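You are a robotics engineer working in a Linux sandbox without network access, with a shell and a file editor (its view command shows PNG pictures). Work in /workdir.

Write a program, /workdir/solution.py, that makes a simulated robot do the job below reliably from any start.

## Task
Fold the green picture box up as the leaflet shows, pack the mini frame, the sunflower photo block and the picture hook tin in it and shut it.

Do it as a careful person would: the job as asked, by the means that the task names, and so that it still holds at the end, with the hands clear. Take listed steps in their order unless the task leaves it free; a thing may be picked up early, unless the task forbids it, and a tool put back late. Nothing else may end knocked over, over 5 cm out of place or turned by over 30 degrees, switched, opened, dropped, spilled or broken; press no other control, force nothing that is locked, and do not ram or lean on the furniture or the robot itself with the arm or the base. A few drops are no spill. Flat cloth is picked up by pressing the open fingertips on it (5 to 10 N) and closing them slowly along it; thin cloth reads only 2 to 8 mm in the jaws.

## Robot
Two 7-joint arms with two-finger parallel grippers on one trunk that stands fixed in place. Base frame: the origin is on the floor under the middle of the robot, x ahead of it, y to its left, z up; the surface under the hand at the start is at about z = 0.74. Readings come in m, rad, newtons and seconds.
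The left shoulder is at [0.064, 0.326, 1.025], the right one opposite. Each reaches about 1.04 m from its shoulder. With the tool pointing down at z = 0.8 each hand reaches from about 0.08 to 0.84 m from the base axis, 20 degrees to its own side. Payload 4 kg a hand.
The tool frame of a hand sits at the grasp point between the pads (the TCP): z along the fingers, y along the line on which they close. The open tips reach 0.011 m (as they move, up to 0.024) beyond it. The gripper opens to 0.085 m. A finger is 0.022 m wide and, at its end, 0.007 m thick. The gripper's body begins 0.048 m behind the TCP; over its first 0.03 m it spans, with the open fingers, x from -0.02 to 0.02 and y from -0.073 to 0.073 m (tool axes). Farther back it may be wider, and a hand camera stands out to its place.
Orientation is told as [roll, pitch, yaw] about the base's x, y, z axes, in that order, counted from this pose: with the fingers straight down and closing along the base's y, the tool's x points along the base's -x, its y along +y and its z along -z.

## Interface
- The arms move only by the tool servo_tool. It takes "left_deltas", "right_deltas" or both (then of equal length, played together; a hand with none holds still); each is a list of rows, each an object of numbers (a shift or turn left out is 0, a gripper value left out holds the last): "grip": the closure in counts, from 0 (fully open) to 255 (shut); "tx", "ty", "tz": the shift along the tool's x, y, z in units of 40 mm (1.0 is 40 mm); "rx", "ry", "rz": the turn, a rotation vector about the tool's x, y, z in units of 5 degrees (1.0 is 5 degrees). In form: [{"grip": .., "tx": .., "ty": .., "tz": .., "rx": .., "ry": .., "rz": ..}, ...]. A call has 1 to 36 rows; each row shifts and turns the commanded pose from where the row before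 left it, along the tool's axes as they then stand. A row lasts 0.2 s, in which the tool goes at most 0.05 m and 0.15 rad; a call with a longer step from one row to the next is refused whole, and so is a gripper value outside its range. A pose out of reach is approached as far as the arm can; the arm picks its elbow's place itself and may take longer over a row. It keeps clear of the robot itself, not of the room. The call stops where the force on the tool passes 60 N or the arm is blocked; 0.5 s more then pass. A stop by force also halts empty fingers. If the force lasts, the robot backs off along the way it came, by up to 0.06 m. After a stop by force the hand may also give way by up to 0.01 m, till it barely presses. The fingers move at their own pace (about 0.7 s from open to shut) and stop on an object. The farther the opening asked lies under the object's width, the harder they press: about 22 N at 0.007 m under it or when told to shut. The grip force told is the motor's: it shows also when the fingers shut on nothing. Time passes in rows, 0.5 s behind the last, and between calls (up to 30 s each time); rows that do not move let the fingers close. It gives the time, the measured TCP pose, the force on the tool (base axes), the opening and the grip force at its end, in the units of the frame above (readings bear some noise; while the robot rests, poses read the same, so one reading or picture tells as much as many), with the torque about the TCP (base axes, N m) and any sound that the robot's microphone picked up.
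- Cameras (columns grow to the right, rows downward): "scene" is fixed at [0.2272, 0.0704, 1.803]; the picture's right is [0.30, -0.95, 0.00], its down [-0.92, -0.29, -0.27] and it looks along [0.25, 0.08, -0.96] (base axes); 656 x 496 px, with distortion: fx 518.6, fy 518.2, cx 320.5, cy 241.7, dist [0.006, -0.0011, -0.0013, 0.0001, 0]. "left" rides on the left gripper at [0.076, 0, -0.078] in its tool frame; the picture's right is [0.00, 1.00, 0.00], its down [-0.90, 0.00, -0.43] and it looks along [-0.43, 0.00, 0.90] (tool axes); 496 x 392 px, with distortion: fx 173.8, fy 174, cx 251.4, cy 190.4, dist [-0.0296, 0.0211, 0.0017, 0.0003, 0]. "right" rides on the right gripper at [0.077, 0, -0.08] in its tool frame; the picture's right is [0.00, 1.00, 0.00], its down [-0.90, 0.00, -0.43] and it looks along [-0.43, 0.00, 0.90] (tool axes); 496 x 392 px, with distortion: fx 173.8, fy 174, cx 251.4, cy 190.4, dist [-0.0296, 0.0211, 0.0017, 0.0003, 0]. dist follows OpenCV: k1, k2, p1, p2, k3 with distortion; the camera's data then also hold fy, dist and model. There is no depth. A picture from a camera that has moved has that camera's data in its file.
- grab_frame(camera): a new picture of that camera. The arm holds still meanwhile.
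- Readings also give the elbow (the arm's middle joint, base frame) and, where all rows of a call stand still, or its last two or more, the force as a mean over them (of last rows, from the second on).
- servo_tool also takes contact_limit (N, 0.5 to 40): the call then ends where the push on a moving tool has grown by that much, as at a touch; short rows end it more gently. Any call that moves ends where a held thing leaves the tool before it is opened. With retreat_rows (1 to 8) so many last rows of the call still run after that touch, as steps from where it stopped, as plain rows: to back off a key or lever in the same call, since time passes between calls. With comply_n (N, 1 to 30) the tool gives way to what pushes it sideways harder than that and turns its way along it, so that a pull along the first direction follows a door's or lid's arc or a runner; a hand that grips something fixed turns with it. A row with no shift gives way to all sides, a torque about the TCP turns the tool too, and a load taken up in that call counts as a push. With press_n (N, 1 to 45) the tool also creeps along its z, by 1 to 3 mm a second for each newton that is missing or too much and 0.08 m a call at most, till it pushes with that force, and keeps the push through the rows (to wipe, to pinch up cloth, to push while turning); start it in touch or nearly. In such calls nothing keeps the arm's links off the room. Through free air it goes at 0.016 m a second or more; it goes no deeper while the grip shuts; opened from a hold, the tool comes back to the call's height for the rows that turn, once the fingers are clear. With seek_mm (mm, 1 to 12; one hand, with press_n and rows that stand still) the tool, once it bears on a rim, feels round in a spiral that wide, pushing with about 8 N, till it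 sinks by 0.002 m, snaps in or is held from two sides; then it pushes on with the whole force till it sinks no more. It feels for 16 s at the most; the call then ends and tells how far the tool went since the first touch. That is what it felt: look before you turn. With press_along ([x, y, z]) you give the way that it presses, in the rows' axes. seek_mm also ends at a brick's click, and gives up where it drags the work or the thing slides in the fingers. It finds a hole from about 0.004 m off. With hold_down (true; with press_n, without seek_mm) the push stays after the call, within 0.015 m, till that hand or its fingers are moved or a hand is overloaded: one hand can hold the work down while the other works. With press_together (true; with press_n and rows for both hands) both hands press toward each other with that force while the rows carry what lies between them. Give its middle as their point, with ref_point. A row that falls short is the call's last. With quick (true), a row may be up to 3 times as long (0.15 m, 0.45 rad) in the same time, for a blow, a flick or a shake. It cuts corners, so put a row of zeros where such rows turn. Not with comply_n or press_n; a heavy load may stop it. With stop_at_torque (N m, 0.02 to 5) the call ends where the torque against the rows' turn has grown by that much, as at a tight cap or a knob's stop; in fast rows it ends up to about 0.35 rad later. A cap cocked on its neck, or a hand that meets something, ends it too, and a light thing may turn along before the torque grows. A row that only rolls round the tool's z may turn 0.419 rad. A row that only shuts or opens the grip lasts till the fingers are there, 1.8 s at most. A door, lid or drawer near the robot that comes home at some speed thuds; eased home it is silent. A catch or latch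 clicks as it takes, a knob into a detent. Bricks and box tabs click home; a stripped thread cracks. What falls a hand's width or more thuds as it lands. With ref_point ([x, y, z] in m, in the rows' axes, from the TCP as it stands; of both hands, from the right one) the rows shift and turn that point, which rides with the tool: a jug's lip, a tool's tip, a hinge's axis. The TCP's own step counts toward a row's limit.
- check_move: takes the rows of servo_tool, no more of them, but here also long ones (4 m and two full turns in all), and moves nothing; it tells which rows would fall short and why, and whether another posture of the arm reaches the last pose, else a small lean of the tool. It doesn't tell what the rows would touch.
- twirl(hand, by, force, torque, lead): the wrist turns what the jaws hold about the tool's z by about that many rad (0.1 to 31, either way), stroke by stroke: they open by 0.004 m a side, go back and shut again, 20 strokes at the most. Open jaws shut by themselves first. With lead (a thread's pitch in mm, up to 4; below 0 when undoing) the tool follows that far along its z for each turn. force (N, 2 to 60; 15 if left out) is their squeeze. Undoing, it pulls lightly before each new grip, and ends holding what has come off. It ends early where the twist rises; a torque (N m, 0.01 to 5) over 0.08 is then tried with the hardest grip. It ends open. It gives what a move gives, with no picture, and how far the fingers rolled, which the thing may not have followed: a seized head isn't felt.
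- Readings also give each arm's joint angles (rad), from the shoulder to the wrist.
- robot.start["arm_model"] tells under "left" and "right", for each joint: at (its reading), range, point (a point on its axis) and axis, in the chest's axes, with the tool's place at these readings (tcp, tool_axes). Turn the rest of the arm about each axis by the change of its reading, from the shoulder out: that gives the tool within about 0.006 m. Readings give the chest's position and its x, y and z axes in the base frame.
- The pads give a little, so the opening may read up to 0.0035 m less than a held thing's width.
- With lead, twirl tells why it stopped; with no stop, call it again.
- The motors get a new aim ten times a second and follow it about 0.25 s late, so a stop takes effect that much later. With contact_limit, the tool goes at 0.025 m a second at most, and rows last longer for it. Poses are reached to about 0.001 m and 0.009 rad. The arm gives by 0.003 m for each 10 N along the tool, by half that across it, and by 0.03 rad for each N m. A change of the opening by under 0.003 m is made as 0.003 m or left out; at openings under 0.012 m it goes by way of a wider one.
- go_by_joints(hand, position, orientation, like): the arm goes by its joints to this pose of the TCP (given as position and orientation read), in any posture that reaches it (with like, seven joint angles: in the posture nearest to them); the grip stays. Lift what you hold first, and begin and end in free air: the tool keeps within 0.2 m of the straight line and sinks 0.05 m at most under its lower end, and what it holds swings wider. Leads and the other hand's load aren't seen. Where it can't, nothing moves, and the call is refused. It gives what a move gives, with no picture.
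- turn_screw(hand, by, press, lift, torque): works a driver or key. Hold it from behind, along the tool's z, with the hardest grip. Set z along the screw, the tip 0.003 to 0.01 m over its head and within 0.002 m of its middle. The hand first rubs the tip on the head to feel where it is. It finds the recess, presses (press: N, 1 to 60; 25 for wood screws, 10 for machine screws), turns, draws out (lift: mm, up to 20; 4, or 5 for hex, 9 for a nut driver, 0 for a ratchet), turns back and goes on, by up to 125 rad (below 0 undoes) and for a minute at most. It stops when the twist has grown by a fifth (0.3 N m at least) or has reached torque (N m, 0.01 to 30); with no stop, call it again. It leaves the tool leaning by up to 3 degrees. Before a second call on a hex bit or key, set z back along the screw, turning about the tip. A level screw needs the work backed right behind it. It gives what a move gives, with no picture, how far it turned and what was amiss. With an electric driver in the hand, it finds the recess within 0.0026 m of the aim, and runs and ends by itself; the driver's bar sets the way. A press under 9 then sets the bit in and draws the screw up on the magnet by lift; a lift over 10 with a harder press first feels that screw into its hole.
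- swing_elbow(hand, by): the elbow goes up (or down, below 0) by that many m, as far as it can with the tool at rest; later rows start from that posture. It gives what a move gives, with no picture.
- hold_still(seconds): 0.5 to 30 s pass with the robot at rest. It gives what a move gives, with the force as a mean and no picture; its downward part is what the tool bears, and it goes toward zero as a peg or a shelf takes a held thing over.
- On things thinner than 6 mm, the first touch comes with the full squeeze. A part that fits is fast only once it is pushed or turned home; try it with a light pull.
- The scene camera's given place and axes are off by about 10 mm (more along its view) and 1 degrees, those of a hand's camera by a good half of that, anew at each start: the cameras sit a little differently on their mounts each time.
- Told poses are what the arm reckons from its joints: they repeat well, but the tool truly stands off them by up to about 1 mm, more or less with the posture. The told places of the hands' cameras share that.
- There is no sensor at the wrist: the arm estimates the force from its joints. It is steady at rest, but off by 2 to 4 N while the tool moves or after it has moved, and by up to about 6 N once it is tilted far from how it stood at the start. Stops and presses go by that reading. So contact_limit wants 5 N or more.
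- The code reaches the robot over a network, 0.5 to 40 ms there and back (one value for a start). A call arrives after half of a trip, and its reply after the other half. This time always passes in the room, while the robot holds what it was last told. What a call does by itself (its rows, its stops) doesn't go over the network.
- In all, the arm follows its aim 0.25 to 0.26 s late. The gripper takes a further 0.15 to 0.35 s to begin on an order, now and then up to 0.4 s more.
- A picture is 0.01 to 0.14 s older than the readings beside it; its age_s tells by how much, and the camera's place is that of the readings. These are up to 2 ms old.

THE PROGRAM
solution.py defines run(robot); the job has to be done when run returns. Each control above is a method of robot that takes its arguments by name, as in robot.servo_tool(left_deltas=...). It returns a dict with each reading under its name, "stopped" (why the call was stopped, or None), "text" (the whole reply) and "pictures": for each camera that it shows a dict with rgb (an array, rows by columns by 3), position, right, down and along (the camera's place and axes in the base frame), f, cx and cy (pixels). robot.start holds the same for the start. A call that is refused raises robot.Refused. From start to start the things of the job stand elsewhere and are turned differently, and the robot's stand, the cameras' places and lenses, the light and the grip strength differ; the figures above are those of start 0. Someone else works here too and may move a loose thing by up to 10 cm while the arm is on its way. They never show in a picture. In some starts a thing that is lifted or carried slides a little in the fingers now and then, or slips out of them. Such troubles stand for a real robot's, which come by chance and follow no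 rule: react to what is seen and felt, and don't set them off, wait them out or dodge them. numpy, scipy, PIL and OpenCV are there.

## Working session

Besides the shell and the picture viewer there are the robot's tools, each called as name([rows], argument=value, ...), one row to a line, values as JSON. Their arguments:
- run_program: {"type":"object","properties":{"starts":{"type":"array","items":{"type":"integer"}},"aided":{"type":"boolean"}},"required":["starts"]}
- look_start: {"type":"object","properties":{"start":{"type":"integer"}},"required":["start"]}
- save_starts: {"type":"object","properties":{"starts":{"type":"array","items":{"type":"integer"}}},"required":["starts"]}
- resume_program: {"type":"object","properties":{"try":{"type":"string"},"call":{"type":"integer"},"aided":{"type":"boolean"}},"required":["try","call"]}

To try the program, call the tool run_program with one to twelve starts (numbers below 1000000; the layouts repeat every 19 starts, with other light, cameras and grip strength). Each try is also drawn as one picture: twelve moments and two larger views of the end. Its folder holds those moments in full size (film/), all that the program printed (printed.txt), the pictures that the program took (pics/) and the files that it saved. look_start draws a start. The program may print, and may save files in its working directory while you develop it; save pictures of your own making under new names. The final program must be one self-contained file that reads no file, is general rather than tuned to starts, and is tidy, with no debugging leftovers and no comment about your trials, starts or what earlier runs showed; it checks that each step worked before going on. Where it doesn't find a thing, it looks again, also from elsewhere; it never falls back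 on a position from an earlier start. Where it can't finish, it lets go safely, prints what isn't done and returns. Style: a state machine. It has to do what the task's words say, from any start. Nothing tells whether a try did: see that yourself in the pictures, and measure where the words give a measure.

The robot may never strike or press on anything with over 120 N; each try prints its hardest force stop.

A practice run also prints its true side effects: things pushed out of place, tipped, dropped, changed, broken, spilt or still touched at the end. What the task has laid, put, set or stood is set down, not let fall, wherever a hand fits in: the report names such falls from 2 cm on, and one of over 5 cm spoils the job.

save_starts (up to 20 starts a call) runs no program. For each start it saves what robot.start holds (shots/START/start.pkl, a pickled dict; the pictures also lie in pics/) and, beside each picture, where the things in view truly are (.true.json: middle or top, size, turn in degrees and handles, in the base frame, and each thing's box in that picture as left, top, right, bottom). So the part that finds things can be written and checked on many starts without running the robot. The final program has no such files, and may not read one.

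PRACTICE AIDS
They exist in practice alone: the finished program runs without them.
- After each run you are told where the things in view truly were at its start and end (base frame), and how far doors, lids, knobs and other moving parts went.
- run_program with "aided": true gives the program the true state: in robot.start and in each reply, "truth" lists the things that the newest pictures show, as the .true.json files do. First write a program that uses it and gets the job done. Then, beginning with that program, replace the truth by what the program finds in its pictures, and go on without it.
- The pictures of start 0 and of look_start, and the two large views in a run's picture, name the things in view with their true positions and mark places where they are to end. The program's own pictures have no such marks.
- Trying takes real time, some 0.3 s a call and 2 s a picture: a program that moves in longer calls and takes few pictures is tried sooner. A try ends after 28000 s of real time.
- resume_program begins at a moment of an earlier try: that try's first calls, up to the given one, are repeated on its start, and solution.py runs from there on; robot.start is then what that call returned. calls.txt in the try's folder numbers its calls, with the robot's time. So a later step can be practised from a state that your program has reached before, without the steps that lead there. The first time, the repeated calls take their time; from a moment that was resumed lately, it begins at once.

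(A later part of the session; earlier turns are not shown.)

```bash
cd /workdir && cat src/60_job.py
```

```text
# ---------------------------------------------------------------- the job

class State(Enum):
    SURVEY = "find the flat box"
    NEAR_SIDE = "fold the near side up"
    PLACE_BLANK = "slide the box within reach of both hands"
    FAR_SIDE = "fold the far side up"
    BACK_EARS = "fold the back ears in"
    FRONT_EARS = "fold the front ears in"
    FRONT_WALL = "fold the front wall up"
    INNER_WALL = "roll the inner wall over and lock its tabs"
    PLACE_TRAY = "make room for the lid"
    NEAR_WING = "raise the back wall and fold the near wing in"
    FAR_WING = "fold the far wing in"
    FLAP = "fold the flap in"
    CHOOSE = "find the things to pack"
    PICK = "pick them up"
    PUT_IN = "lay them in the box"
    PLACE_BOX = "make room for shutting the box"
    SHUT = "shut the lid"
    DONE = "done"


class Job:
    """The state machine. Each state's method checks its own result and names the next state."""

    TRIES = 6
    ROLL = "front wall", "wall top", "inner wall"
    TABLE_MIDDLE = TABLE.child((0.55, 0.15, 0), np.eye(3))
    VIEWPOINTS = ((LEFT, 0, 0.18, -15, 90), (LEFT, 0.08, 0.1, 0, 0), (LEFT, 0.18, 0.2, 0, -90),
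                  (RIGHT, -0.14, 0.2, 5, -90), (RIGHT, -0.1, 0.1, 15, 0), (RIGHT, -0.12, 0.18, 15, 90))

    def __init__(self, robot):
        self.robot = robot
        self.arms = Arms(robot)
        self.sight = Sight(self.arms)
        self.hands = Hands(self.arms)
        self.folds = dict.fromkeys(PANELS, 0)
        self.room = None
        self.grasp = None
        self.packed = set()
        self.attempt = 0

    def run(self):
        state, visits = State.SURVEY, Counter()
        while state is not State.DONE:
            self.attempt = visits[state, len(self.packed)]
            visits[state, len(self.packed)] += 1
            if self.attempt == self.TRIES:
                return self.give_up(state)
            try:
                state = getattr(self, state.name.lower())()
            except (StepFailed, self.robot.Refused) as trouble:
                print(f"Could not {state.value}: {trouble}")
                self.let_go()
                if state in (State.PICK, State.PUT_IN):
                    state = State.CHOOSE
        print("The box is folded, packed and shut.")

    def give_up(self, state):
        states = list(State)
        print("Not done: " + "; ".join(step.value for step in states[states.index(state):-1]) + ".")
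        print("Not packed: " + (", ".join(name for name in THINGS if name not in self.packed) or "nothing") + ".")

    def let_go(self):
        """Opens both hands and lifts them off the work, the one that holds the box down last."""
        for hand in sorted(HANDS, key=lambda hand: hand == self.hands.holder):
            try:
                if hand == self.hands.holder:
                    self.hands.release()
                    continue
                if hand == RIGHT and self.holds_thing():
                    aim = self.arms.aims[hand]
                    drop = vec(0, 0, self.arms.spot(hand)[2] - TABLE_Z)
                    self.arms.go(hand, aim._replace(position=aim.position - drop), contact_limit=8)
                self.arms.grip(hand, min(self.arms.gap(hand) + 0.025, OPEN))
                self.arms.rise(hand, np.clip(TABLE_Z + 0.3 - self.arms.spot(hand)[2], 0, 0.11))
            except (StepFailed, self.robot.Refused) as trouble:
                print(f"The {hand} hand did not come free: {trouble}")

    # ---- looking

    def locate(self, *creases):
        """Finds the box anew, and the angles of these creases. A tuple of creases shares one angle."""
        groups = [crease if isinstance(crease, tuple) else (crease,) for crease in creases]
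        sagging = ("back wall",) if 10 < self.folds["back wall"] < 80 else ()
        sure = [name for name in PANELS if name not in carried_by(sum(groups, sagging))]
        views = self.sight.look(*CAMERAS)
        box, shown = search_box(views, self.hands.box, self.folds, 0.13, 24)
        if shown < 0.1:
            raise StepFailed("the box is not to be seen")
        box = self.hands.box = self.sight.fit(views, box, self.folds, sure)
        self.folds = measure_folds(views, box, self.folds, groups)
        return views

    def expect(self, name, least):
        if self.folds[name] < least:
            raise StepFailed(f"the {name} stands at {self.folds[name]} degrees only")

    def find_things(self, views, names, known):
        """Notes in known where the named things lie. Tells which of them the views show."""
        found = []
        for name in names:
            place = name in known and find_thing(views, THINGS[name], known[name].origin, 0.11)
            place = place or find_thing(views, THINGS[name], TABLE.to_base((0.58, -0.02, 0)), 0.36)
            if place:
                known[name] = place
                found.append(name)
        return found

    # ---- common moves

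    def park(self, hand, shift=0):
        """Takes the hand high up to its own side, elbow up. Each shift gives another point of view."""
        x, y = (0.38, 0.38) if hand == LEFT else (0.42, -0.22)
        self.arms.go_by_joints(hand, TABLE.aim((x + 0.09 * (shift % 3), y - 0.1 * (shift % 2), 0.32), down(-90), OPEN))

    def hold(self, hand, x, y, force, *creases):
        """Holds the box down at that place of its floor, with the box located under the hold."""
        for _ in range(3):
            self.hands.release()
            meant = self.hands.box
            self.hands.hold(hand, x, y, vec(*force) * 0.95 ** self.attempt)
            self.locate(*creases)
            if np.linalg.norm(self.hands.box.origin - meant.origin) < 0.012:
                return
        raise StepFailed("the box does not stay in its place")

    def make_room(self, hand, work):
        """Slides the box to where that work is best done."""
        views = self.locate()
        self.find_things(views[::2], THINGS.keys() - self.packed, self.room.things)
        box = self.hands.box
        place = plan_place(self.robot, self.room, box, self.folds, work)
        if np.linalg.norm(place.origin - box.origin) > 0.005 or abs(place.yaw - box.yaw) > 1:
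            self.hands.drag(hand, place)

    # ---- the tray

    def survey(self):
        for hand in (RIGHT, LEFT):
            self.park(hand, self.attempt)
        views = self.sight.look(*CAMERAS)
        blank, shown = search_box(views, self.TABLE_MIDDLE, {}, 0.28, 60)
        if shown < 0.2:
            raise StepFailed("the box is not to be seen")
        above = TABLE.child((min(blank.origin[0] - 0.03, 0.53), blank.origin[1], 0), np.eye(3))
        for hand, y, z, lean, azimuth in self.VIEWPOINTS:
            self.arms.travel(hand, above.aim((0, y, z), rot_x(lean) @ down(azimuth), OPEN), 0.1)
            views += self.sight.look(hand)
        blank = self.hands.box = self.sight.fit(views, blank, {}, calibrate=True)
        self.locate()
        if np.linalg.norm(self.hands.box.origin - blank.origin) > 0.012:
            raise StepFailed("the box was moved meanwhile")
        views, things = self.sight.balance(views, blank), {}
        self.find_things(views[:3:2], THINGS, things)
        self.room = Room(views, blank, things)
        return State.NEAR_SIDE

    def side(self, side):
        name = f"{SIDE_NAME[side]} side"
        self.hold(RIGHT, 0.04 if side < 0 else -0.018, -0.03, (5 * side, 0, -42), name)
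        if self.folds[name] < 12:
            self.hands.pry_side(side, 14 + self.attempt)
        self.hands.fold_side(side)
        self.locate(name)
        self.expect(name, 74)

    def near_side(self):
        self.side(-1)
        return State.PLACE_BLANK

    def place_blank(self):
        self.hands.release()
        self.hands.stand_by(RIGHT)
        self.make_room(LEFT, tray_work)
        return State.FAR_SIDE

    def far_side(self):
        self.hands.stand_by(LEFT)
        self.side(1)
        return State.BACK_EARS

    def ears(self, hand, end, limit, least):
        for side in (1, -1):
            name = f"{SIDE_NAME[side]} {end} ear"
            for further in (0, 4, 8):
                if self.folds[name] < least:
                    self.hands.fold_ear(hand, side, limit + further)
                    self.hands.stand_by(hand)
                    self.folds[name] = 88
                    self.locate(f"{SIDE_NAME[side]} side", name)
            self.expect(name, least - 8)

    def back_ears(self):
        if not self.hands.holder:
            self.hands.stand_by(LEFT)
            self.hold(RIGHT, 0, -0.03, (0, 0, -42))
        self.ears(LEFT, "back", 163, 84)
        return State.FRONT_EARS

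    def hold_from_behind(self):
        if self.hands.holder != LEFT:
            self.hands.release()
            self.hands.stand_by(RIGHT)
            self.hold(LEFT, 0, 0.05, (0, 0, -42), *self.ROLL)

    def front_ears(self):
        self.hold_from_behind()
        self.ears(RIGHT, "front", 154, 76)
        return State.FRONT_WALL

    def front_wall(self):
        self.hold_from_behind()
        self.hands.fold_front(6 + self.attempt)
        self.locate("front wall")
        self.expect("front wall", 28)
        return State.INNER_WALL

    def inner_wall(self):
        self.hold_from_behind()
        if self.folds["wall top"] + self.folds["inner wall"] < 60:
            self.hands.roll_front()
        self.hands.clamp_front()
        if not 0.007 < self.arms.gap(RIGHT) < 0.013:
            raise StepFailed("the inner wall does not lie against the front wall")
        self.hands.release()
        self.hands.press_tabs_home()
        for hand in HANDS:
            self.hands.stand_by(hand)
        self.folds.update(dict.fromkeys(("near side", "far side", "near front ear", "far front ear"), 90))
        self.locate(self.ROLL)
        self.expect("front wall", 74)
        if not self.arms.clicked and self.attempt < 2:
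            raise StepFailed("the tabs did not click")
        self.folds.update(dict.fromkeys(self.ROLL, 90))
        return State.PLACE_TRAY

    def place_tray(self):
        self.make_room(RIGHT, lid_work)
        return State.NEAR_WING

    # ---- the lid

    def lid_rest(self):
        return self.folds["back wall"], self.folds["back wall"] + self.folds["lid"]

    def hold_tray(self, name):
        if not self.hands.holder:
            self.arms.travel(LEFT, self.hands.over_lid(-90), 0.3)
            self.hold(RIGHT, 0, -0.01, (0, 0, -30), ("back wall", "lid"), "lid", name)

    def check_lid(self, name, angle):
        self.arms.travel(LEFT, self.hands.over_lid(90 if name == "flap" else -90), 0.3)
        self.folds.update({"back wall": 34, "lid": 34, name: angle})
        self.locate(("back wall", "lid"), "lid", name)

    def wing(self, side):
        name = f"{SIDE_NAME[side]} wing"
        self.hold_tray(name)
        if self.folds[name] < 48:
            self.hands.take_wing(side, *self.lid_rest(), 7 + self.attempt)
            if side < 0:
                self.hands.raise_back_wall(side)
            self.hands.bend_wing(side)
        for gap in (0.013, 0.012, 0.009):
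            if self.folds[name] < 87:
                self.hands.squeeze_wing(side, gap)
                self.check_lid(name, 92)
        self.expect(name, 80)

    def near_wing(self):
        self.wing(-1)
        return State.FAR_WING

    def far_wing(self):
        self.wing(1)
        return State.FLAP

    def flap(self):
        self.hold_tray("flap")
        self.hands.bend_flap(*self.lid_rest())
        self.check_lid("flap", 55)
        self.expect("flap", 30)
        self.hands.release()
        self.hands.stand_by(RIGHT)
        self.park(LEFT)
        return State.CHOOSE

    # ---- packing

    def choose(self):
        """Finds the things that are still to pack, and takes one inside the box first."""
        self.arms.rise(RIGHT, max(TABLE_Z + 0.2 - self.arms.spot(RIGHT)[2], 0))
        self.park(RIGHT, self.attempt)
        found = self.find_things(self.locate(), [name for name in THINGS if name not in self.packed], self.room.things)
        if not found:
            raise StepFailed("none of them is to be seen")
        box = self.hands.box
        grasps = [plan_grasp(self.arms.models[RIGHT], self.room, box, name) for name in found]
        self.grasp = min(grasps, key=lambda grasp: round(grasp.cost) - self.lies_in_box(grasp.name))
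        return State.PICK

    def lies_in_box(self, name):
        return oblong_distance(self.hands.box, (SIDE_X, WALL_Y), self.room.things[name].origin) < -0.02

    def hover(self, name, lift):
        """Brings the hand that high over the thing and finds it anew. Tells whether it has stayed."""
        meant = self.room.things[name]
        self.arms.go(RIGHT, grasp_aim(meant, self.grasp, lift, 0.03))
        if not self.find_things(self.sight.look(RIGHT), [name], self.room.things):
            raise StepFailed(f"the {name} is no longer there")
        place = self.room.things[name]
        if THINGS[name].round:
            place.axes = meant.axes
        return np.linalg.norm(place.origin - meant.origin) < 0.01 and abs(wrap(place.yaw - meant.yaw)) < 10

    def pick(self):
        arms, name = self.arms, self.grasp.name
        for _ in range(4):
            self.grasp = plan_grasp(arms.models[RIGHT], self.room, self.hands.box, name)
            arms.travel(RIGHT, grasp_aim(self.room.things[name], self.grasp, 0.07, 0.03), 0.15)
            stayed, place = self.hover(name, 0.06), self.room.things[name]
            if stayed and self.hover(name, 0.02):
                break
        else:
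            raise StepFailed(f"the {name} does not stay in its place")
        if arms.go(RIGHT, *(grasp_aim(place, self.grasp, lift, 0.02) for lift in (0.02, 0)), contact_limit=10):
            raise StepFailed(f"a finger met something beside the {name}")
        arms.grip(RIGHT, self.grasp.width - SQUEEZE)
        self.expect_held()
        return State.PUT_IN

    def holds_thing(self):
        gap = self.arms.gap(RIGHT)
        return self.grasp and abs(gap - self.grasp.width) < 0.005 and gap > self.arms.aims[RIGHT].gap + 0.002

    def expect_held(self):
        if not self.holds_thing():
            raise StepFailed(f"the {self.grasp.name} is not in the jaws")

    def put_in(self):
        arms, grasp = self.arms, self.grasp

        def at(lift):
            return berth_aim(arms.models[RIGHT], self.hands.box, grasp, lift)

        arms.travel(RIGHT, at(0.068), 0.07)
        self.expect_held()
        self.locate()
        arms.go(RIGHT, at(0.068), at(0.02))
        self.expect_held()
        arms.go(RIGHT, at(-0.001), contact_limit=10)
        self.expect_held()
        arms.grip(RIGHT, min(grasp.width + 0.008, OPEN))
        arms.travel(RIGHT, self.hands.box.aim((0, -0.05, 0.1), rot_x(20) @ down(90), OPEN), 0.08)
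        self.room.things[grasp.name] = self.hands.box.child((*THINGS[grasp.name].berth, 0), np.eye(3))
        seen = self.find_things(self.sight.look(RIGHT), self.packed | {grasp.name}, self.room.things)
        self.packed = set(filter(self.lies_in_box, seen))
        if grasp.name not in self.packed:
            raise StepFailed(f"the {grasp.name} is not to be seen in the box")
        return State.PLACE_BOX if len(self.packed) == len(THINGS) else State.CHOOSE

    # ---- shutting

    def place_box(self):
        self.hands.stand_by(RIGHT)
        self.make_room(RIGHT, Hands.shut_lid)
        return State.SHUT

    def shut(self):
        self.locate()
        self.hands.shut_lid()
        ajar = dict(self.folds)
        self.folds.update(dict.fromkeys(carried_by(["back wall"]), 90))
        if not lid_is_shut(self.locate(), self.hands.box):
            self.folds = ajar
            raise StepFailed("the lid does not stay down")
        for hand in HANDS:
            self.arms.rise(hand, 0.08)
        return State.DONE


def run(robot):
    Job(robot).run()
```

```bash
cd /workdir && cat src/50_hands.py
```

```text
# ---------------------------------------------------------------- handwork

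class Crease:
    """A level crease and the open hand that works on its panel with the outer finger's pad.

    The frame lies on the table under the crease, and its x points to the flat panel's edge.
    """

    def __init__(self, frame, hand, camera_side, length):
        self.frame, self.hand, self.camera_side, self.length = frame, hand, camera_side, length
        self.pad = 0, camera_side * OPEN / 2, 0

    def at(self, out, z, force=(0, 0), pitch=3):
        axes = rot_y(pitch) @ down(90 * self.camera_side)
        return self.frame.aim((out, 0, z), axes, OPEN, self.pad, (force[0], 0, force[1]))

    def before_edge(self, z):
        return self.at(self.length + 0.009, z)

    def on_arc(self, angle, radius, inward=0, onward=0, z=0, pitch=3):
        """The tip on the panel at that angle, pushing toward the crease and around it."""
        force = -inward * cos(angle) - onward * sin(angle), onward * cos(angle) - inward * sin(angle)
        return self.at(radius * cos(angle), radius * sin(angle) + z, force, pitch)


class Hands:
    """The motions on the box, each in the box's frame. A side is -1 (near) or 1 (far).

    Card springs back to about 0.6 of the angle at which it was held, so whatever has to stand
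    square by itself is bent far over and kept there for a while.
    """

    SETTING_TIME = 8

    def __init__(self, arms, box=None):
        self.arms = arms
        self.box = box
        self.holder = None

    def press_aim(self, hand, x, y, z, force=(0, 0, 0)):
        """The open fingertips on the box's floor, with the hand leaning out of the other's way."""
        end = 1 if hand == LEFT else -1
        for twist in range(0, 41, 5):
            axes = rot_z(end * twist) @ rot_x(-end * 30) @ down(-90 * end)
            if self.arms.models[hand].stretch(self.box.aim((x, y + end * twist / 2000, 0), axes)) < 0.705:
                break
        return self.box.aim((x, y + end * twist / 2000, z), axes, OPEN, (-HALF_FINGER_WIDTH, 0, 0), force)

    def hold(self, hand, x, y, force):
        self.arms.travel(hand, self.press_aim(hand, x, y, 0.012), 0.1)
        self.arms.bear_down(hand, self.press_aim(hand, x, y, CARD - 0.001, force))
        self.holder = hand

    def release(self, height=0.09):
        if self.holder:
            hand, self.holder = self.holder, None
            self.arms.let_up(hand, height)

    def stand_by(self, hand):
        """Takes the hand to its own end of the box."""
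        y, lean = (0.14, 0) if hand == LEFT else (-0.19, 15)
        aim = self.box.aim((0, y, 0.13), rot_x(lean) @ down(0), OPEN)
        self.arms.travel(hand, self.arms.models[hand].within_reach(aim), 0.11)

    def catch_edge(self, crease, push):
        """Slides a fingertip over the table against the panel's edge. Tells the edge's radius."""
        edge = crease.length
        self.arms.go(crease.hand, crease.before_edge(-0.001), crease.at(edge + 0.005, -0.001, (0, -5)),
                     crease.at(edge - 0.002, -0.001, (-4, -5)), crease.at(edge - 0.002, -0.001, (-push - 2, -5)),
                     step=0.004)
        return crease.frame.to_local(self.arms.spot(crease.hand, crease.pad))[0] - 0.0015

    def side_crease(self, side, y=0):
        return Crease(self.box.child((side * SIDE_X, y, 0), rot_z(90 - 90 * side)), LEFT, side, WALL)

    def pry_side(self, side, push):
        """Breaks a side's crease, lifting the side by the grip of a pad on its edge."""
        arms, crease = self.arms, self.side_crease(side)
        arms.travel(LEFT, crease.before_edge(0.012), 0.07)
        idle = arms.push(LEFT)
        radius = self.catch_edge(crease, push)
        arms.go(LEFT, *(crease.at(radius, z, (-push, 0)) for z in (0, 0.001, 0.002, 0.003)))
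        push += np.clip(push - (idle - arms.push(LEFT)) @ crease.frame.axes[:, 0], -2, 5)
        arms.go(LEFT, *(crease.on_arc(angle, radius, push, 6 * ramp(angle, 0, 14))
                        for angle in (4, 6, 8, 10, 13, 16, 20, 24, 28, 32, 36)))
        arms.go(LEFT, crease.on_arc(14, WALL), crease.at(WALL + 0.007, 0.012), crease.at(WALL + 0.007, 0.07),
                step=0.015)

    def fold_side(self, side):
        arms, crease = self.arms, self.side_crease(side, 0.08)
        arms.travel(LEFT, crease.at(WALL + 0.007, 0.01), 0.05)
        arms.go(LEFT, crease.at(WALL + 0.004, 0.003),
                *(crease.on_arc(angle, WALL - 0.011 * ramp(angle, 40, 90), 7 * ramp(angle, 60, 30),
                                5 * ramp(angle, 12, 30), -0.009 * ramp(angle, 90, 40))
                  for angle in range(12, 151, 6)))
        arms.wait(self.SETTING_TIME)
        arms.go(LEFT, *(crease.on_arc(angle, 0.044) for angle in (130, 110, 90, 75)), crease.at(0.015, 0.085),
                step=0.015)

    def fold_ear(self, hand, side, limit):
        """Swings an ear in with the shut fingers: the left hand a back ear, the right a front one."""
        arms, end = self.arms, 1 if hand == LEFT else -1

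        def at(angle, z=0.026):
            off = CARD / 2 + HALF_FINGER_WIDTH * (abs(cos(angle)) + abs(sin(angle)))
            x, y = SIDE_X - 0.042 * sin(angle) + off * cos(angle), EAR_Y + 0.042 * cos(angle) + off * sin(angle)
            return self.box.aim((side * x, end * y, z), rot_x(-end * 12) @ down(end * 90))

        arms.travel(hand, at(-38), 0.08)
        arms.go(hand, at(-18), *map(at, np.linspace(0, limit, 13)))
        arms.wait(self.SETTING_TIME)
        arms.go(hand, *map(at, (130, 110, 90, 70)), at(70, 0.085))

    def front_crease(self):
        return Crease(self.box.child((0, -WALL_Y, 0), rot_z(-90)), RIGHT, 1, WALL + WALL_TOP + INNER_WALL + 0.001)

    def fold_front(self, push):
        arms, crease = self.arms, self.front_crease()
        arms.travel(RIGHT, crease.before_edge(0.012), 0.08)
        radius = self.catch_edge(crease, 7)
        arms.go(RIGHT, *(crease.at(radius, z, (-7, 0)) for z in (0, 0.002, 0.005, 0.01, 0.005)),
                crease.before_edge(0.005), step=0.005)
        radius = self.catch_edge(crease, push)
        arms.go(RIGHT, *(crease.on_arc(angle, radius - 0.003 * ramp(angle, 5, 25) - 0.004 * ramp(angle, 50, 80), push,
                                       2.5 * ramp(angle, 0, 25), pitch=3 + 17 * ramp(angle, 2, 20))
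                         for angle in (0, 2, 5, *range(10, 91, 8))))
        arms.go(RIGHT, crease.on_arc(70, 0.106, pitch=20), crease.on_arc(42, 0.108, pitch=20),
                crease.at(0.1, 0.115, pitch=20))

    def roll_front(self):
        """Stands the front wall up with the shut fingers and rolls the inner wall over the ears."""
        arms = self.arms

        def at(y, z, lean=30, force=(0, 0)):
            spot = 0, -FINGER * ramp(z, 0.06, 0.09), 0
            return self.box.aim((0, y - WALL_Y, z), rot_x(lean) @ down(0), 0, spot, (0, *force))

        def over(angle, ahead, force):
            return at(0.042 * sin(angle) + ahead, 0.057 + 0.042 * cos(angle), 30 - 25 * ramp(angle, 40, 130),
                      (force * cos(angle), -force * sin(angle)))

        arms.travel(RIGHT, at(-0.11, 0.115), 0.11)
        arms.go(RIGHT, at(-0.11, 0.115), at(-0.11, 0.055),
                *(at(-0.098 * cos(angle) - 0.002, 0.098 * sin(angle)) for angle in range(40, 91, 10)))
        arms.go(RIGHT, *(over(angle, 0.006 * ramp(angle, 60, 90) - 0.002, 5) for angle in (*range(10, 81, 10), 85, 90)))
        arms.wait(3)
        arms.go(RIGHT, over(70, 0, 0), over(60, -0.008, 0), step=0.005)
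        arms.go(RIGHT, *(over(angle, 0.02 * ramp(angle, 100, 130) - 0.012, 2) for angle in range(70, 151, 5)),
                step=0.003)
        arms.wait(3)
        arms.go(RIGHT, at(0.04, 0.06, 15), at(0.02, 0.085, 25), at(-0.02, 0.095), at(-0.05, 0.1))

    def wall_grip(self, y, z, lean, gap):
        """The right hand astride the front wall; y and z place the outer pad's tip."""
        return self.box.aim((0.025, y - WALL_Y, z), rot_x(lean) @ down(0), gap, (0, gap / 2, 0))

    def clamp_front(self):
        """Takes the front wall and the rolled inner wall between the jaws and closes them."""
        arms, at = self.arms, self.wall_grip
        arms.travel(RIGHT, at(-0.07, 0.09, 35, 0.045), 0.09)
        arms.go(RIGHT, at(-0.07, 0.04, 35, 0.045), at(-0.003, 0.042, 35, 0.045), step=0.012)
        arms.go(RIGHT, at(-0.003, 0.04, 17, 0.045), at(-0.003, 0.036, 0, 0.045), at(-0.003, 0.026, 0, 0.045),
                step=0.008)
        arms.grip(RIGHT, 0.033, at(-0.003, 0.022, 0, 0.033))
        arms.grip(RIGHT, 0.022, at(-0.003, 0.02, 0, 0.022))
        arms.grip(RIGHT, 0, at(-0.002, 0.02, 0, 0.01))
        for _ in range(3):
            if arms.gap(RIGHT) > 0.012:
                arms.go(RIGHT, *(at(-0.002, 0.02, lean, 0.01)._replace(gap=0) for lean in (9, 9, 9, 0, 0, 0)), turn=3)

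    def press_tabs_home(self):
        """Presses on the clamped wall's top till the tabs click, and lets the wall go."""
        arms = self.arms

        def at(z, force=0):
            return self.box.aim((-0.058, -EAR_Y, z), rot_x(-20) @ rot_y(-18) @ down(-90), force=(0, 0, -force))

        arms.travel(LEFT, at(0.066), 0.09)
        idle, effort, since_click = arms.push(LEFT), 50, 0
        for _ in range(6):
            arms.go(LEFT, at(0.057, effort), at(0.057, effort))
            effort = min(effort * 31 / max((idle - arms.push(LEFT))[2], 20), 80)
            arms.grip(RIGHT, 0.014)
            since_click += arms.clicked
            if since_click == 3:
                break
            arms.go(LEFT, at(0.057, effort / 3))
            arms.grip(RIGHT, 0)
        arms.wait(3)
        arms.go(LEFT, at(0.057), at(0.09), self.press_aim(LEFT, -0.03, 0.04, 0.11))
        arms.grip(RIGHT, 0.03)

    def drag(self, hand, place):
        """Slides the box to the place: the left hand by the near side, the right by the front wall."""
        arms = self.arms
        point, axes = ((-SIDE_X - 0.003, 0.06, 0.025), down(-90)) if hand == LEFT else ((0, -EAR_Y, 0.025), down(0))
        arms.travel(hand, self.box.aim(point, axes)._replace(gap=0.04), 0.08)
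        arms.grip(hand, 0)
        if arms.gap(hand) < 0.0012:
            raise StepFailed("the jaws missed the box's wall")
        arms.go(hand, place.aim(point, axes), step=0.008, turn=2.5)
        self.box = place
        arms.grip(hand, 0.03)
        self.stand_by(hand)

    def lid_frame(self, back, slope):
        """On the lid's crease, with y along the lid and z out of its inner face."""
        return self.box.child((0, WALL_Y + WALL * cos(back), CARD / 2 + WALL * sin(back)), rot_x(slope))

    def wing_grip(self, side, angle, back=48, slope=90, gap=0, spot=(0, 0, 0)):
        """The left hand astride a wing of the raised lid."""
        tilt = np.interp(angle, (30, 125), (15 if side < 0 else 0, 50))
        wing = self.lid_frame(back, slope).child((side * WING_X, 0.148, 0), rot_x(-90) @ rot_z(-side * angle))
        return wing.aim((side * 0.031, 0, 0), rot_y(side * tilt) @ down(0), gap, spot)

    def behind_wing(self, side, back, slope, depth, push=0, pitch=3):
        """The left hand's outer pad on the back of a flat wing, that deep under its top edge."""
        point = self.lid_frame(back, slope).to_base((side * (WING_X + 0.029), WING_END - depth, -CARD / 2))
        return self.box.aim(self.box.to_local(point), rot_x(-pitch) @ down(0), OPEN, (0, -OPEN / 2, 0),
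                            (0, -push * cos(slope + 12), -push * sin(slope - 12)))

    def take_wing(self, side, back, slope, push):
        """Stands the lid up by the end of a flat wing, and pinches the wing."""
        arms, short = self.arms, 0

        def back_at(angle):
            return back + min(0.36 * (angle - slope), 9)

        def at(angle):
            depth = short + np.interp(angle, (0, 25, 45, 90), (0, 0.0015, 0.006, 0.016))
            return self.behind_wing(side, back_at(angle), angle, depth, push * ramp(angle, 60, 40),
                                    np.interp(angle, (10, 40, 60, 90), (3, 14, 14, 0)) * ramp(slope, 55, 40))

        if slope < 5:
            crease = Crease(self.box.child((side * (WING_X + 0.029), WALL_Y + WALL, 0), rot_z(90)), LEFT, -1, WING_END)
            arms.travel(LEFT, crease.before_edge(0.012), 0.08)
            back, slope, short = 0, 0, WING_END - self.catch_edge(crease, push - 1)
        else:
            short, first = 0.004, at(slope)
            behind = first.position + self.box.axes @ (0, 0.03, -0.008)
            arms.travel(LEFT, first._replace(position=behind, force=np.zeros(3)), 0.08 + 0.23 * sin(slope))
        for angles in ((0, 0.5, 1.5, 4, 8, 13, 19, 25), (31, 38, 45, 52), (60, 68, 76, 83, 90)):
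            arms.go(LEFT, *(at(angle) for angle in angles if angle >= slope))
        arms.go(LEFT, *(self.wing_grip(side, 0, back_at(90), gap=gap, spot=(0, -0.46 * gap, 0))
                        for gap in (0.06, 0.06, 0.04, 0.04, 0.02, 0.02, 0, 0, 0, 0)))
        if not 0.0012 < arms.gap(LEFT) < 0.006:
            raise StepFailed("the jaws missed the wing")

    def raise_back_wall(self, side):
        """Folds the back wall up by the pinched wing. The lid leans in, or its crease would flatten."""
        poses = [self.wing_grip(side, 0, back, max(90, back + 28)) for back in (20, 35, 48, 62, 70, 78, 84, 90)]
        self.arms.go(LEFT, *poses, step=0.008)
        self.arms.wait(3)
        self.arms.go(LEFT, *poses[:1:-1], step=0.012)

    def bend_wing(self, side):
        arms = self.arms
        arms.go(LEFT, *(self.wing_grip(side, angle) for angle in range(0, 131, 10)))
        arms.wait(3)
        arms.go(LEFT, *(self.wing_grip(side, angle) for angle in (115, 100, 85, 75)))
        arms.grip(LEFT, 0.02)
        arms.go(LEFT, self.wing_grip(side, 75, gap=0.02, spot=(0, 0, 0.04)))

    def over_lid(self, azimuth=0):
        return self.box.aim((0, 0.2, 0.31), rot_y(-10) @ down(azimuth), OPEN)

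    def squeeze_wing(self, side, last_gap):
        """Takes the lid and its bent wing between the jaws, and squeezes the wing far over."""
        arms = self.arms

        def at(inset, swing, gap, slope=90, tilt=15):
            upright = rot_x(-np.interp(slope, (55, 80), (80, 90)))
            hinge = self.lid_frame(0.53 * slope, slope).child((side * WING_X, 0.158, -CARD / 2), upright)
            return hinge.aim((-side * inset, 0, 0), rot_y(side * tilt) @ down(side * swing), gap,
                             (-side * HALF_FINGER_WIDTH, -gap / 2, 0))

        def beside(x, y, z, lean):
            return self.box.aim((side * x, y, z), rot_y(-side * lean) @ down(0), 0.06)

        arms.travel(LEFT, beside(0.15, 0.07, 0.19, 10), 0.19)
        arms.raise_elbow(LEFT)
        arms.go(LEFT, beside(0.15, 0.22, 0.15, 10), at(-0.02, 50, 0.06, 55, -5), at(0.012, 50, 0.06, 55, 5),
                *(at(0.012, 50, 0.06, slope, 8) for slope in range(62, 91, 7)))
        arms.go(LEFT, *[at(0.012, 50, 0.05)] * 3, at(0.012, 40, 0.042), at(0.012, 30, 0.037))
        arms.go(LEFT, at(0.012, 0, 0.032))
        arms.grip(LEFT, 0.025, at(0.024, 0, 0.025))
        arms.grip(LEFT, last_gap, at(0.032, 0, last_gap))
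        arms.wait(self.SETTING_TIME)
        arms.go(LEFT, *[at(0.024, 0, 0.035)] * 3, *[at(0.012, 0, 0.07)] * 3, at(0.012, 0, 0.07, 75, 10),
                at(0.012, 0, 0.07, 62, 8), at(-0.03, 0, 0.07, 62, -5), beside(0.13, 0.22, 0.29, 12 + 10 * side),
                self.over_lid())

    def bend_flap(self, rest_back, rest_slope):
        arms = self.arms

        def at(angle, gap=0.0, lift=0, back=rest_back, slope=rest_slope):
            flap = self.lid_frame(back, slope).child((0, LID, 0), rot_x(angle - 90))
            return flap.aim((0, 0, 0.02 + lift), down(0), gap)

        arms.travel(LEFT, at(22, OPEN, 0.06), 0.29)
        arms.go(LEFT, at(22, OPEN, -0.003), *[at(22, 0.04)] * 2, *[at(22)] * 4)
        if arms.gap(LEFT) > 0.0012:
            arms.go(LEFT, *(at(angle, back=30, slope=56) for angle in range(35, 101, 5)))
            arms.wait(4)
            arms.go(LEFT, at(80), at(70), *[at(58, 0.02)] * 3, at(58, 0.02, 0.045))

    def back_push(self, y, z, lean, gap=OPEN):
        """The left hand behind the box: y and z place its lower tip, the upper one meets the lid."""
        return self.box.aim((0, WALL_Y + y, z), rot_x(-lean) @ down(0), gap, (0, -gap / 2, 0))

    def front_stop(self, y, z, lean=36):
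        """The right hand's open fingertips before the front wall."""
        return self.box.aim((0, y - WALL_Y, z), rot_x(lean) @ down(-90), OPEN, (-HALF_FINGER_WIDTH, 0, 0))

    def shut_lid(self):
        """The left hand stands the back wall up and rolls the lid down; the right tucks the flap in."""
        arms, push, stop = self.arms, self.back_push, self.front_stop

        def roll(*leans):
            arms.go(LEFT, *(push(0, 0.035 - (65 - lean) / 15000, lean) for lean in leans), turn=2)

        arms.travel(RIGHT, stop(-0.02, 0.03), 0.09)
        arms.go(RIGHT, stop(-0.0025, 0.03))
        arms.travel(LEFT, push(0.25, 0.27, 0, 0.02), 0.3)
        under_lid = (0.26, 0.12, 5), (0.215, 0.06, 17), (0.15, 0.03, 31), (0.08, 0.02, 48)
        arms.go(LEFT, *(push(*pose, 0.02) for pose in under_lid), step=0.025)
        arms.raise_elbow(LEFT)
        arms.grip(LEFT, OPEN, push(0.075, 0.015, 48))
        arms.go(LEFT, push(0.03, 0.02, 60), push(0.015, 0.03, 68), push(0.006, 0.036, 68), push(0, 0.036, 66),
                step=0.006)
        roll(60, 50, 42, 35)
        arms.go(RIGHT, stop(-0.04, 0.03), stop(-0.04, 0.045, 8), stop(-0.015, 0.062, 8))
        arms.go(RIGHT, stop(0.016, 0.062, 8), step=0.005)
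        roll(30, 25, 21)
        arms.go(RIGHT, stop(-0.012, 0.062, 8), stop(-0.012, 0.03, 20), stop(-0.0025, 0.03, 20))
        roll(18, 16, 14)
        arms.wait(self.SETTING_TIME)
        arms.go(LEFT, push(0.01, 0.04, 14), push(0.01, 0.15, 14))
        arms.go(RIGHT, stop(-0.05, 0.03, 20), stop(-0.05, 0.15, 20))
```

```bash
cd /workdir && cat src/10_base.py
```

```text
"""Fold the green picture box, pack the three things in it and shut it."""
import re
from collections import Counter, namedtuple
from enum import Enum
from itertools import product

import cv2
import numpy as np
from scipy.optimize import least_squares
from scipy.spatial.transform import Rotation

LEFT, RIGHT = "left", "right"
HANDS = (LEFT, RIGHT)
CAMERAS = ("scene", LEFT, RIGHT)
TABLE_Z = 0.74

# The box's frame lies on the table under the middle of its floor: x runs from the near side
# to the far side, y from the front wall to the back wall. Lengths in m, angles in degrees.
CARD = 0.003
SIDE_X = 0.0965
WALL_Y = 0.1015
EAR_Y = 0.0982
WALL = 0.053
EAR = 0.06
WALL_TOP = 0.007
INNER_WALL = 0.051
LID = 0.193
WING_X = 0.092
WING = 0.045
WING_END = 0.177
FLAP = 0.045

OPEN = 0.085
FINGER = 0.007
HALF_FINGER_WIDTH = 0.011
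TOOL_DOWN = np.diag([-1.0, 1.0, -1.0])
JOINT_STIFFNESS = np.array([750.0, 640.0, 800.0, 950.0, 700.0, 700.0, 700.0])
LONGEST_LEAD, LONGEST_CREEP = 0.031, 0.043
UPPER_ARM, FOREARM, WRIST = 0.4208, 0.3143, 0.3095


# ---------------------------------------------------------------- geometry

def vec(*values):
    return np.array(values, float)


def sin(angle):
    return np.sin(np.radians(angle))


def cos(angle):
    return np.cos(np.radians(angle))


def rot_x(a):
    return np.array([[1, 0, 0], [0, cos(a), -sin(a)], [0, sin(a), cos(a)]])


def rot_y(a):
    return np.array([[cos(a), 0, sin(a)], [0, 1, 0], [-sin(a), 0, cos(a)]])


def rot_z(a):
    return np.array([[cos(a), -sin(a), 0], [sin(a), cos(a), 0], [0, 0, 1]])


def ramp(value, start, end):
    """0 before start, 1 behind end, linear between."""
    return float(np.clip((value - start) / (end - start), 0, 1))


def wrap(angle, period=360):
    return (angle + period / 2) % period - period / 2


def down(azimuth):
    """Tool axes with the fingers straight down and the hand camera toward that azimuth."""
    return rot_z(azimuth - 180) @ TOOL_DOWN


def tip_reach(gap):
    """How far the fingertips stand beyond the TCP at this opening."""
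    return np.sqrt(0.0575 ** 2 - (min(max(gap, 0), OPEN) / 2 - 0.0057) ** 2) - 0.033


# A TCP pose in the base frame, with the opening and the force that the tips are to exert.
Aim = namedtuple("Aim", "position axes gap force")


class Frame:
    """A place and three axes in the base frame."""

    def __init__(self, origin, axes):
        self.origin, self.axes = vec(*origin), axes

    @property
    def yaw(self):
        return np.degrees(np.arctan2(self.axes[1, 0], self.axes[0, 0]))

    def to_base(self, points):
        return self.origin + np.asarray(points, float) @ self.axes.T

    def to_local(self, points):
        return (np.asarray(points, float) - self.origin) @ self.axes

    def child(self, point, turn):
        """The frame that lies at a point of this one, turned by that matrix."""
        return Frame(self.to_base(point), self.axes @ turn)

    def aim(self, point, axes, gap=0.0, spot=(0, 0, 0), force=(0, 0, 0)):
        """The aim that puts a spot of the hand (tool axes, from between the tips) at the point."""
        axes = self.axes @ axes
        position = self.to_base(point) - axes @ (vec(*spot) + vec(0, 0, tip_reach(gap)))
        return Aim(position, axes, gap, self.axes @ vec(*force))


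TABLE = Frame((0, 0, TABLE_Z), np.eye(3))


class StepFailed(Exception):
    """A step did not come out as it should."""


# ---------------------------------------------------------------- arms

class ArmModel:
    """Kinematics of one arm, and how it gives under a load."""

    def __init__(self, model, chest):
        self.zero = np.array(model["at"])
        self.low, self.high = np.array(model["range"]).T
        self.points = np.array(model["point"]) + chest
        axes = np.array(model["axis"])
        self.joint_axes = axes / np.linalg.norm(axes, axis=1, keepdims=True)
        self.tcp = np.array(model["tcp"]) + chest
        self.tool_axes = np.array(model["tool_axes"]).T

    def forward(self, joints):
        """The TCP's position, its axes and its Jacobian."""
        turn, shift = np.eye(3), np.zeros(3)
        points, axes = [], []
        steps = Rotation.from_rotvec(self.joint_axes * (joints - self.zero)[:, None]).as_matrix()
        for axis, point, step in zip(self.joint_axes, self.points, steps):
            points.append(turn @ point + shift)
            axes.append(turn @ axis)
            shift = shift + turn @ (point - step @ point)
            turn = turn @ step
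        tcp = turn @ self.tcp + shift
        jacobian = np.vstack([np.cross(axes, tcp - np.array(points)).T, np.array(axes).T])
        return tcp, turn @ self.tool_axes, jacobian

    def stretch(self, aim):
        """How far the wrist is from the shoulder at this aim."""
        return np.linalg.norm(aim.position - WRIST * aim.axes[:, 2] - self.points[1])

    def within_reach(self, aim):
        """The aim, drawn toward the shoulder at its own height if the arm would fall short."""
        reach = aim.position - WRIST * aim.axes[:, 2] - self.points[1]
        share = min(np.sqrt(0.72 ** 2 - reach[2] ** 2) / np.hypot(*reach[:2]), 1)
        return aim._replace(position=aim.position - (1 - share) * reach * (1, 1, 0))

    def strain(self, positions, directions):
        """How near the arm is to its limits (0: at ease, 1: at one) with the tool there."""
        reach = positions - WRIST * directions - self.points[1]
        stretch = np.linalg.norm(reach, axis=-1)
        reach /= stretch[..., None]
        along = np.clip((stretch ** 2 + FOREARM ** 2 - UPPER_ARM ** 2) / (2 * stretch * FOREARM), -1, 1)
        outward = np.sum(reach * directions, axis=-1)
        upward = (directions[..., 2] - reach[..., 2] * outward) / np.sqrt(1 - reach[..., 2] ** 2)
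        bend = np.arccos(np.clip(along * outward - np.sqrt(1 - along ** 2) * upward, -1, 1))
        return np.max([(stretch - 0.685) / 0.05, (0.3 - stretch) / 0.055, (bend - 1.7) / 0.4], axis=0)

    def heading(self, aim):
        """The azimuth from the shoulder to the wrist."""
        x, y, _ = aim.position - WRIST * aim.axes[:, 2] - self.points[1]
        return np.degrees(np.arctan2(y, x))

    def attitude(self, aim):
        """The aim's lean, as a rotation vector, and its azimuth, within the wrist's range."""
        pivot = np.cross((0, 0, -1), aim.axes[:, 2])
        lean = pivot / max(np.linalg.norm(pivot), 1e-9) * np.arccos(np.clip(-aim.axes[2, 2], -1, 1))
        x, y, _ = Rotation.from_rotvec(-lean).apply(aim.axes[:, 0])
        heading = self.heading(aim)
        return np.r_[lean, heading + wrap(np.degrees(np.arctan2(y, x)) - heading)]

    def posture(self, aim):
        """Joint angles that reach the aim with the elbow up."""
        reach = aim.position - self.points[0]
        heading = np.arctan2(reach[1], reach[0]) * self.joint_axes[0][2]
        weights = vec(1, 1, 1, 0.3, 0.3, 0.3)
        found = []
        for wrist in (-2.0, 0.0, 2.0):
            joints = vec(heading, 0.5, 0, 1.6, 0, 1.0, wrist)
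            for _ in range(40):
                tcp, axes, jacobian = self.forward(joints)
                turn = Rotation.from_matrix(aim.axes @ axes.T).as_rotvec()
                error = weights * np.r_[aim.position - tcp, turn]
                jacobian = weights[:, None] * jacobian
                jacobian[:, 2] = 0
                step = jacobian.T @ np.linalg.solve(jacobian @ jacobian.T + 1e-4 * np.eye(6), error)
                joints = np.clip(joints + step / max(1, np.abs(step).max() / 0.4), self.low, self.high)
            found.append((np.linalg.norm(error), tuple(joints)))
        return np.array(min(found)[1])

    def compliance(self, joints):
        """The fingertips' shift for each newton on them (a 3 by 3 matrix)."""
        _, axes, jacobian = self.forward(joints)
        at_tips = jacobian[:3] + np.cross(jacobian[3:].T, axes[:, 2] * 0.018).T
        return at_tips / JOINT_STIFFNESS @ at_tips.T


def fill_in(start, way, step, turn):
    """The way from the start on, cut into aims that lie one row apart."""
    aims = []
    for end in way:
        twist = Rotation.from_matrix(start.axes.T @ end.axes).as_rotvec()
        rows = int(np.ceil(max(np.linalg.norm(end.position - start.position) / step,
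                               np.linalg.norm(twist) / np.radians(turn),
                               np.linalg.norm(end.force - start.force) / 8.0, 0.5)))
        for part in np.arange(1, rows + 1) / rows:
            aims.append(Aim(start.position + part * (end.position - start.position),
                            start.axes @ Rotation.from_rotvec(part * twist).as_matrix(),
                            end.gap, start.force + part * (end.force - start.force)))
        start = end
    return aims


class Arms:
    """Moves the two hands through aims and keeps the newest readings."""

    def __init__(self, robot):
        self.robot = robot
        self.reading = robot.start
        chest = np.array(robot.start["chest position"])
        self.models = {hand: ArmModel(robot.start["arm_model"][hand], chest) for hand in HANDS}
        self.aims, self.commanded = {}, {}
        self.clicked = False
        for hand in HANDS:
            self.resync(hand, self.gap(hand))

    def pose(self, hand):
        axes = Rotation.from_euler("xyz", self.reading[hand + "_orientation"]).as_matrix()
        return np.array(self.reading[hand + "_position"]), axes @ TOOL_DOWN

    def gap(self, hand):
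        return self.reading[hand + "_finger_gap"]

    def joints(self, hand):
        return np.array(self.reading[hand + "_joint angles"])

    def spot(self, hand, spot=(0, 0, 0)):
        """Where a spot of the hand (tool axes, from between the tips) is."""
        position, axes = self.pose(hand)
        return position + axes @ (vec(*spot) + vec(0, 0, tip_reach(self.gap(hand))))

    def push(self, hand):
        """The force that the hand exerts."""
        return -np.array(self.reading[hand + "_force"])

    def resync(self, hand, gap=None):
        """Takes the measured pose as the commanded one, as after a stop."""
        self.commanded[hand] = self.pose(hand)
        gap = self.aims[hand].gap if gap is None else gap
        self.aims[hand] = Aim(*self.commanded[hand], gap, np.zeros(3))

    def call(self, tool, **arguments):
        self.reading = getattr(self.robot, tool)(**arguments)
        self.clicked |= bool(re.search(r"heard:.*click", self.reading["text"]))
        return self.reading

    def picture(self, camera):
        return self.robot.grab_frame(camera=camera)["pictures"][camera]

    def _rows(self, hand, aims):
        give = self.models[hand].compliance(self.joints(hand))
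        position, axes = self.commanded[hand]
        rows = []
        for aim in aims:
            lead = give @ aim.force
            goal = aim.position + lead / max(1, np.linalg.norm(lead) / LONGEST_LEAD)
            shift = axes.T @ (goal - position) / 0.04
            turn = Rotation.from_matrix(axes.T @ aim.axes).as_rotvec(degrees=True) / 5
            grip = np.clip(255 * (1 - aim.gap / OPEN), 0, 255)
            values = map(float, (*shift, *turn, grip))
            rows.append(dict(zip(("tx", "ty", "tz", "rx", "ry", "rz", "grip"), values)))
            position, axes = goal, aim.axes
        return rows, (position, axes)

    def move(self, ways, step=0.035, turn=7.5, **options):
        """Plays each hand's way of aims. Tells whether a contact_limit ended it early."""
        while any(ways.values()):
            paths = {hand: fill_in(self.aims[hand], way, step, turn) for hand, way in ways.items() if way}
            length = min(36, max(map(len, paths.values())))
            arguments, ends = dict(options), {}
            for hand, path in paths.items():
                aims = (path + path[-1:] * length)[:length]
                arguments[hand + "_deltas"], commanded = self._rows(hand, aims)
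                ends[hand] = aims[-1], commanded
            reply = self.call("servo_tool", **arguments)
            stopped = reply["stopped"]
            short = [hand for hand in paths if hand + " hand out of reach" in reply["text"]]
            for hand in paths:
                self.aims[hand], self.commanded[hand] = ends[hand]
                if stopped or hand in short:
                    self.resync(hand)
            for hand in short:
                if np.linalg.norm(self.pose(hand)[0] - ends[hand][0].position) > 0.01:
                    raise StepFailed(f"the {hand} hand does not reach")
            if stopped and "left the tool" in stopped:
                length = int(re.search(r"row (\d+)", stopped).group(1)) - 1
            elif stopped and "contact_limit" in options:
                return True
            elif stopped:
                raise StepFailed(stopped)
            ways = {hand: path[length:] for hand, path in paths.items()}
        return False

    def go(self, hand, *way, **options):
        return self.move({hand: way}, **options)

    def grip(self, hand, gap, aim=None):
        """Sets the opening, at the given aim or where the hand is."""
        self.go(hand, *[(aim or self.aims[hand])._replace(gap=gap)] * 4)

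    def rise(self, hand, by):
        """Lifts the hand into free air, where the measured pose tells the commanded one."""
        aim = self.aims[hand]._replace(force=np.zeros(3))
        self.go(hand, aim, self.models[hand].within_reach(aim._replace(position=aim.position + vec(0, 0, by))))
        self.resync(hand)

    def travel(self, hand, aim, height):
        """Goes to the aim with the tips at least that high over the table on the way."""
        start = self.aims[hand]._replace(force=np.zeros(3))
        ends = [np.r_[np.maximum(end.position, (-9, -9, TABLE_Z + height + tip_reach(0))),
                      self.models[hand].attitude(end)] for end in (start, aim)]
        legs = 1 + int(abs(ends[1][-1] - ends[0][-1]) / 30)
        across = [aim._replace(position=pose[:3], axes=Rotation.from_rotvec(pose[3:6]).as_matrix() @ down(pose[6]))
                  for pose in np.linspace(*ends, legs + 1)[1:]]
        self.go(hand, start._replace(position=ends[0][:3]), *across, *fill_in(across[-1], [aim], 0.018, 7.5))

    def bear_down(self, hand, aim):
        """Comes down on the aim, builds up its force and keeps it."""
        idle = self.push(hand)
        part = aim.force * min(1, 20 / np.linalg.norm(aim.force))
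        self.go(hand, aim._replace(force=np.zeros(3)), aim._replace(force=part), step=0.005)
        part = part + np.clip(part - (self.push(hand) - idle), -6, 6)
        give = self.models[hand].compliance(self.joints(hand))
        along = give @ part / np.linalg.norm(give @ part)
        self.go(hand, aim._replace(force=part))
        force = aim.force * min(1, LONGEST_CREEP / np.linalg.norm(give @ aim.force))
        self.go(hand, *[self.aims[hand]] * 3, press_n=float(force @ along), hold_down=True,
                press_along=(aim.axes.T @ along).tolist())

    def let_up(self, hand, by):
        """Ends bear_down, backing off the way it pressed, and lifts the hand."""
        aim = self.aims[hand]
        excess = np.linalg.norm(self.push(hand)) * 1.3 / np.linalg.norm(aim.force)
        self.go(hand, aim._replace(force=aim.force * (1 - excess)))
        self.resync(hand)
        self.rise(hand, by)

    def wait(self, seconds):
        self.call("hold_still", seconds=seconds)

    def raise_elbow(self, hand):
        self.call("swing_elbow", hand=hand, by=0.15)
        self.resync(hand)

    def go_by_joints(self, hand, aim):
        """Goes to the aim and ends with the elbow up."""
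        orientation = Rotation.from_matrix(aim.axes @ TOOL_DOWN.T).as_euler("xyz")
        reply = self.call("go_by_joints", hand=hand, position=aim.position.tolist(),
                          orientation=orientation.tolist(),
                          like=self.models[hand].posture(aim).tolist())
        self.resync(hand)
        if reply["stopped"]:
            raise StepFailed(reply["stopped"])
```

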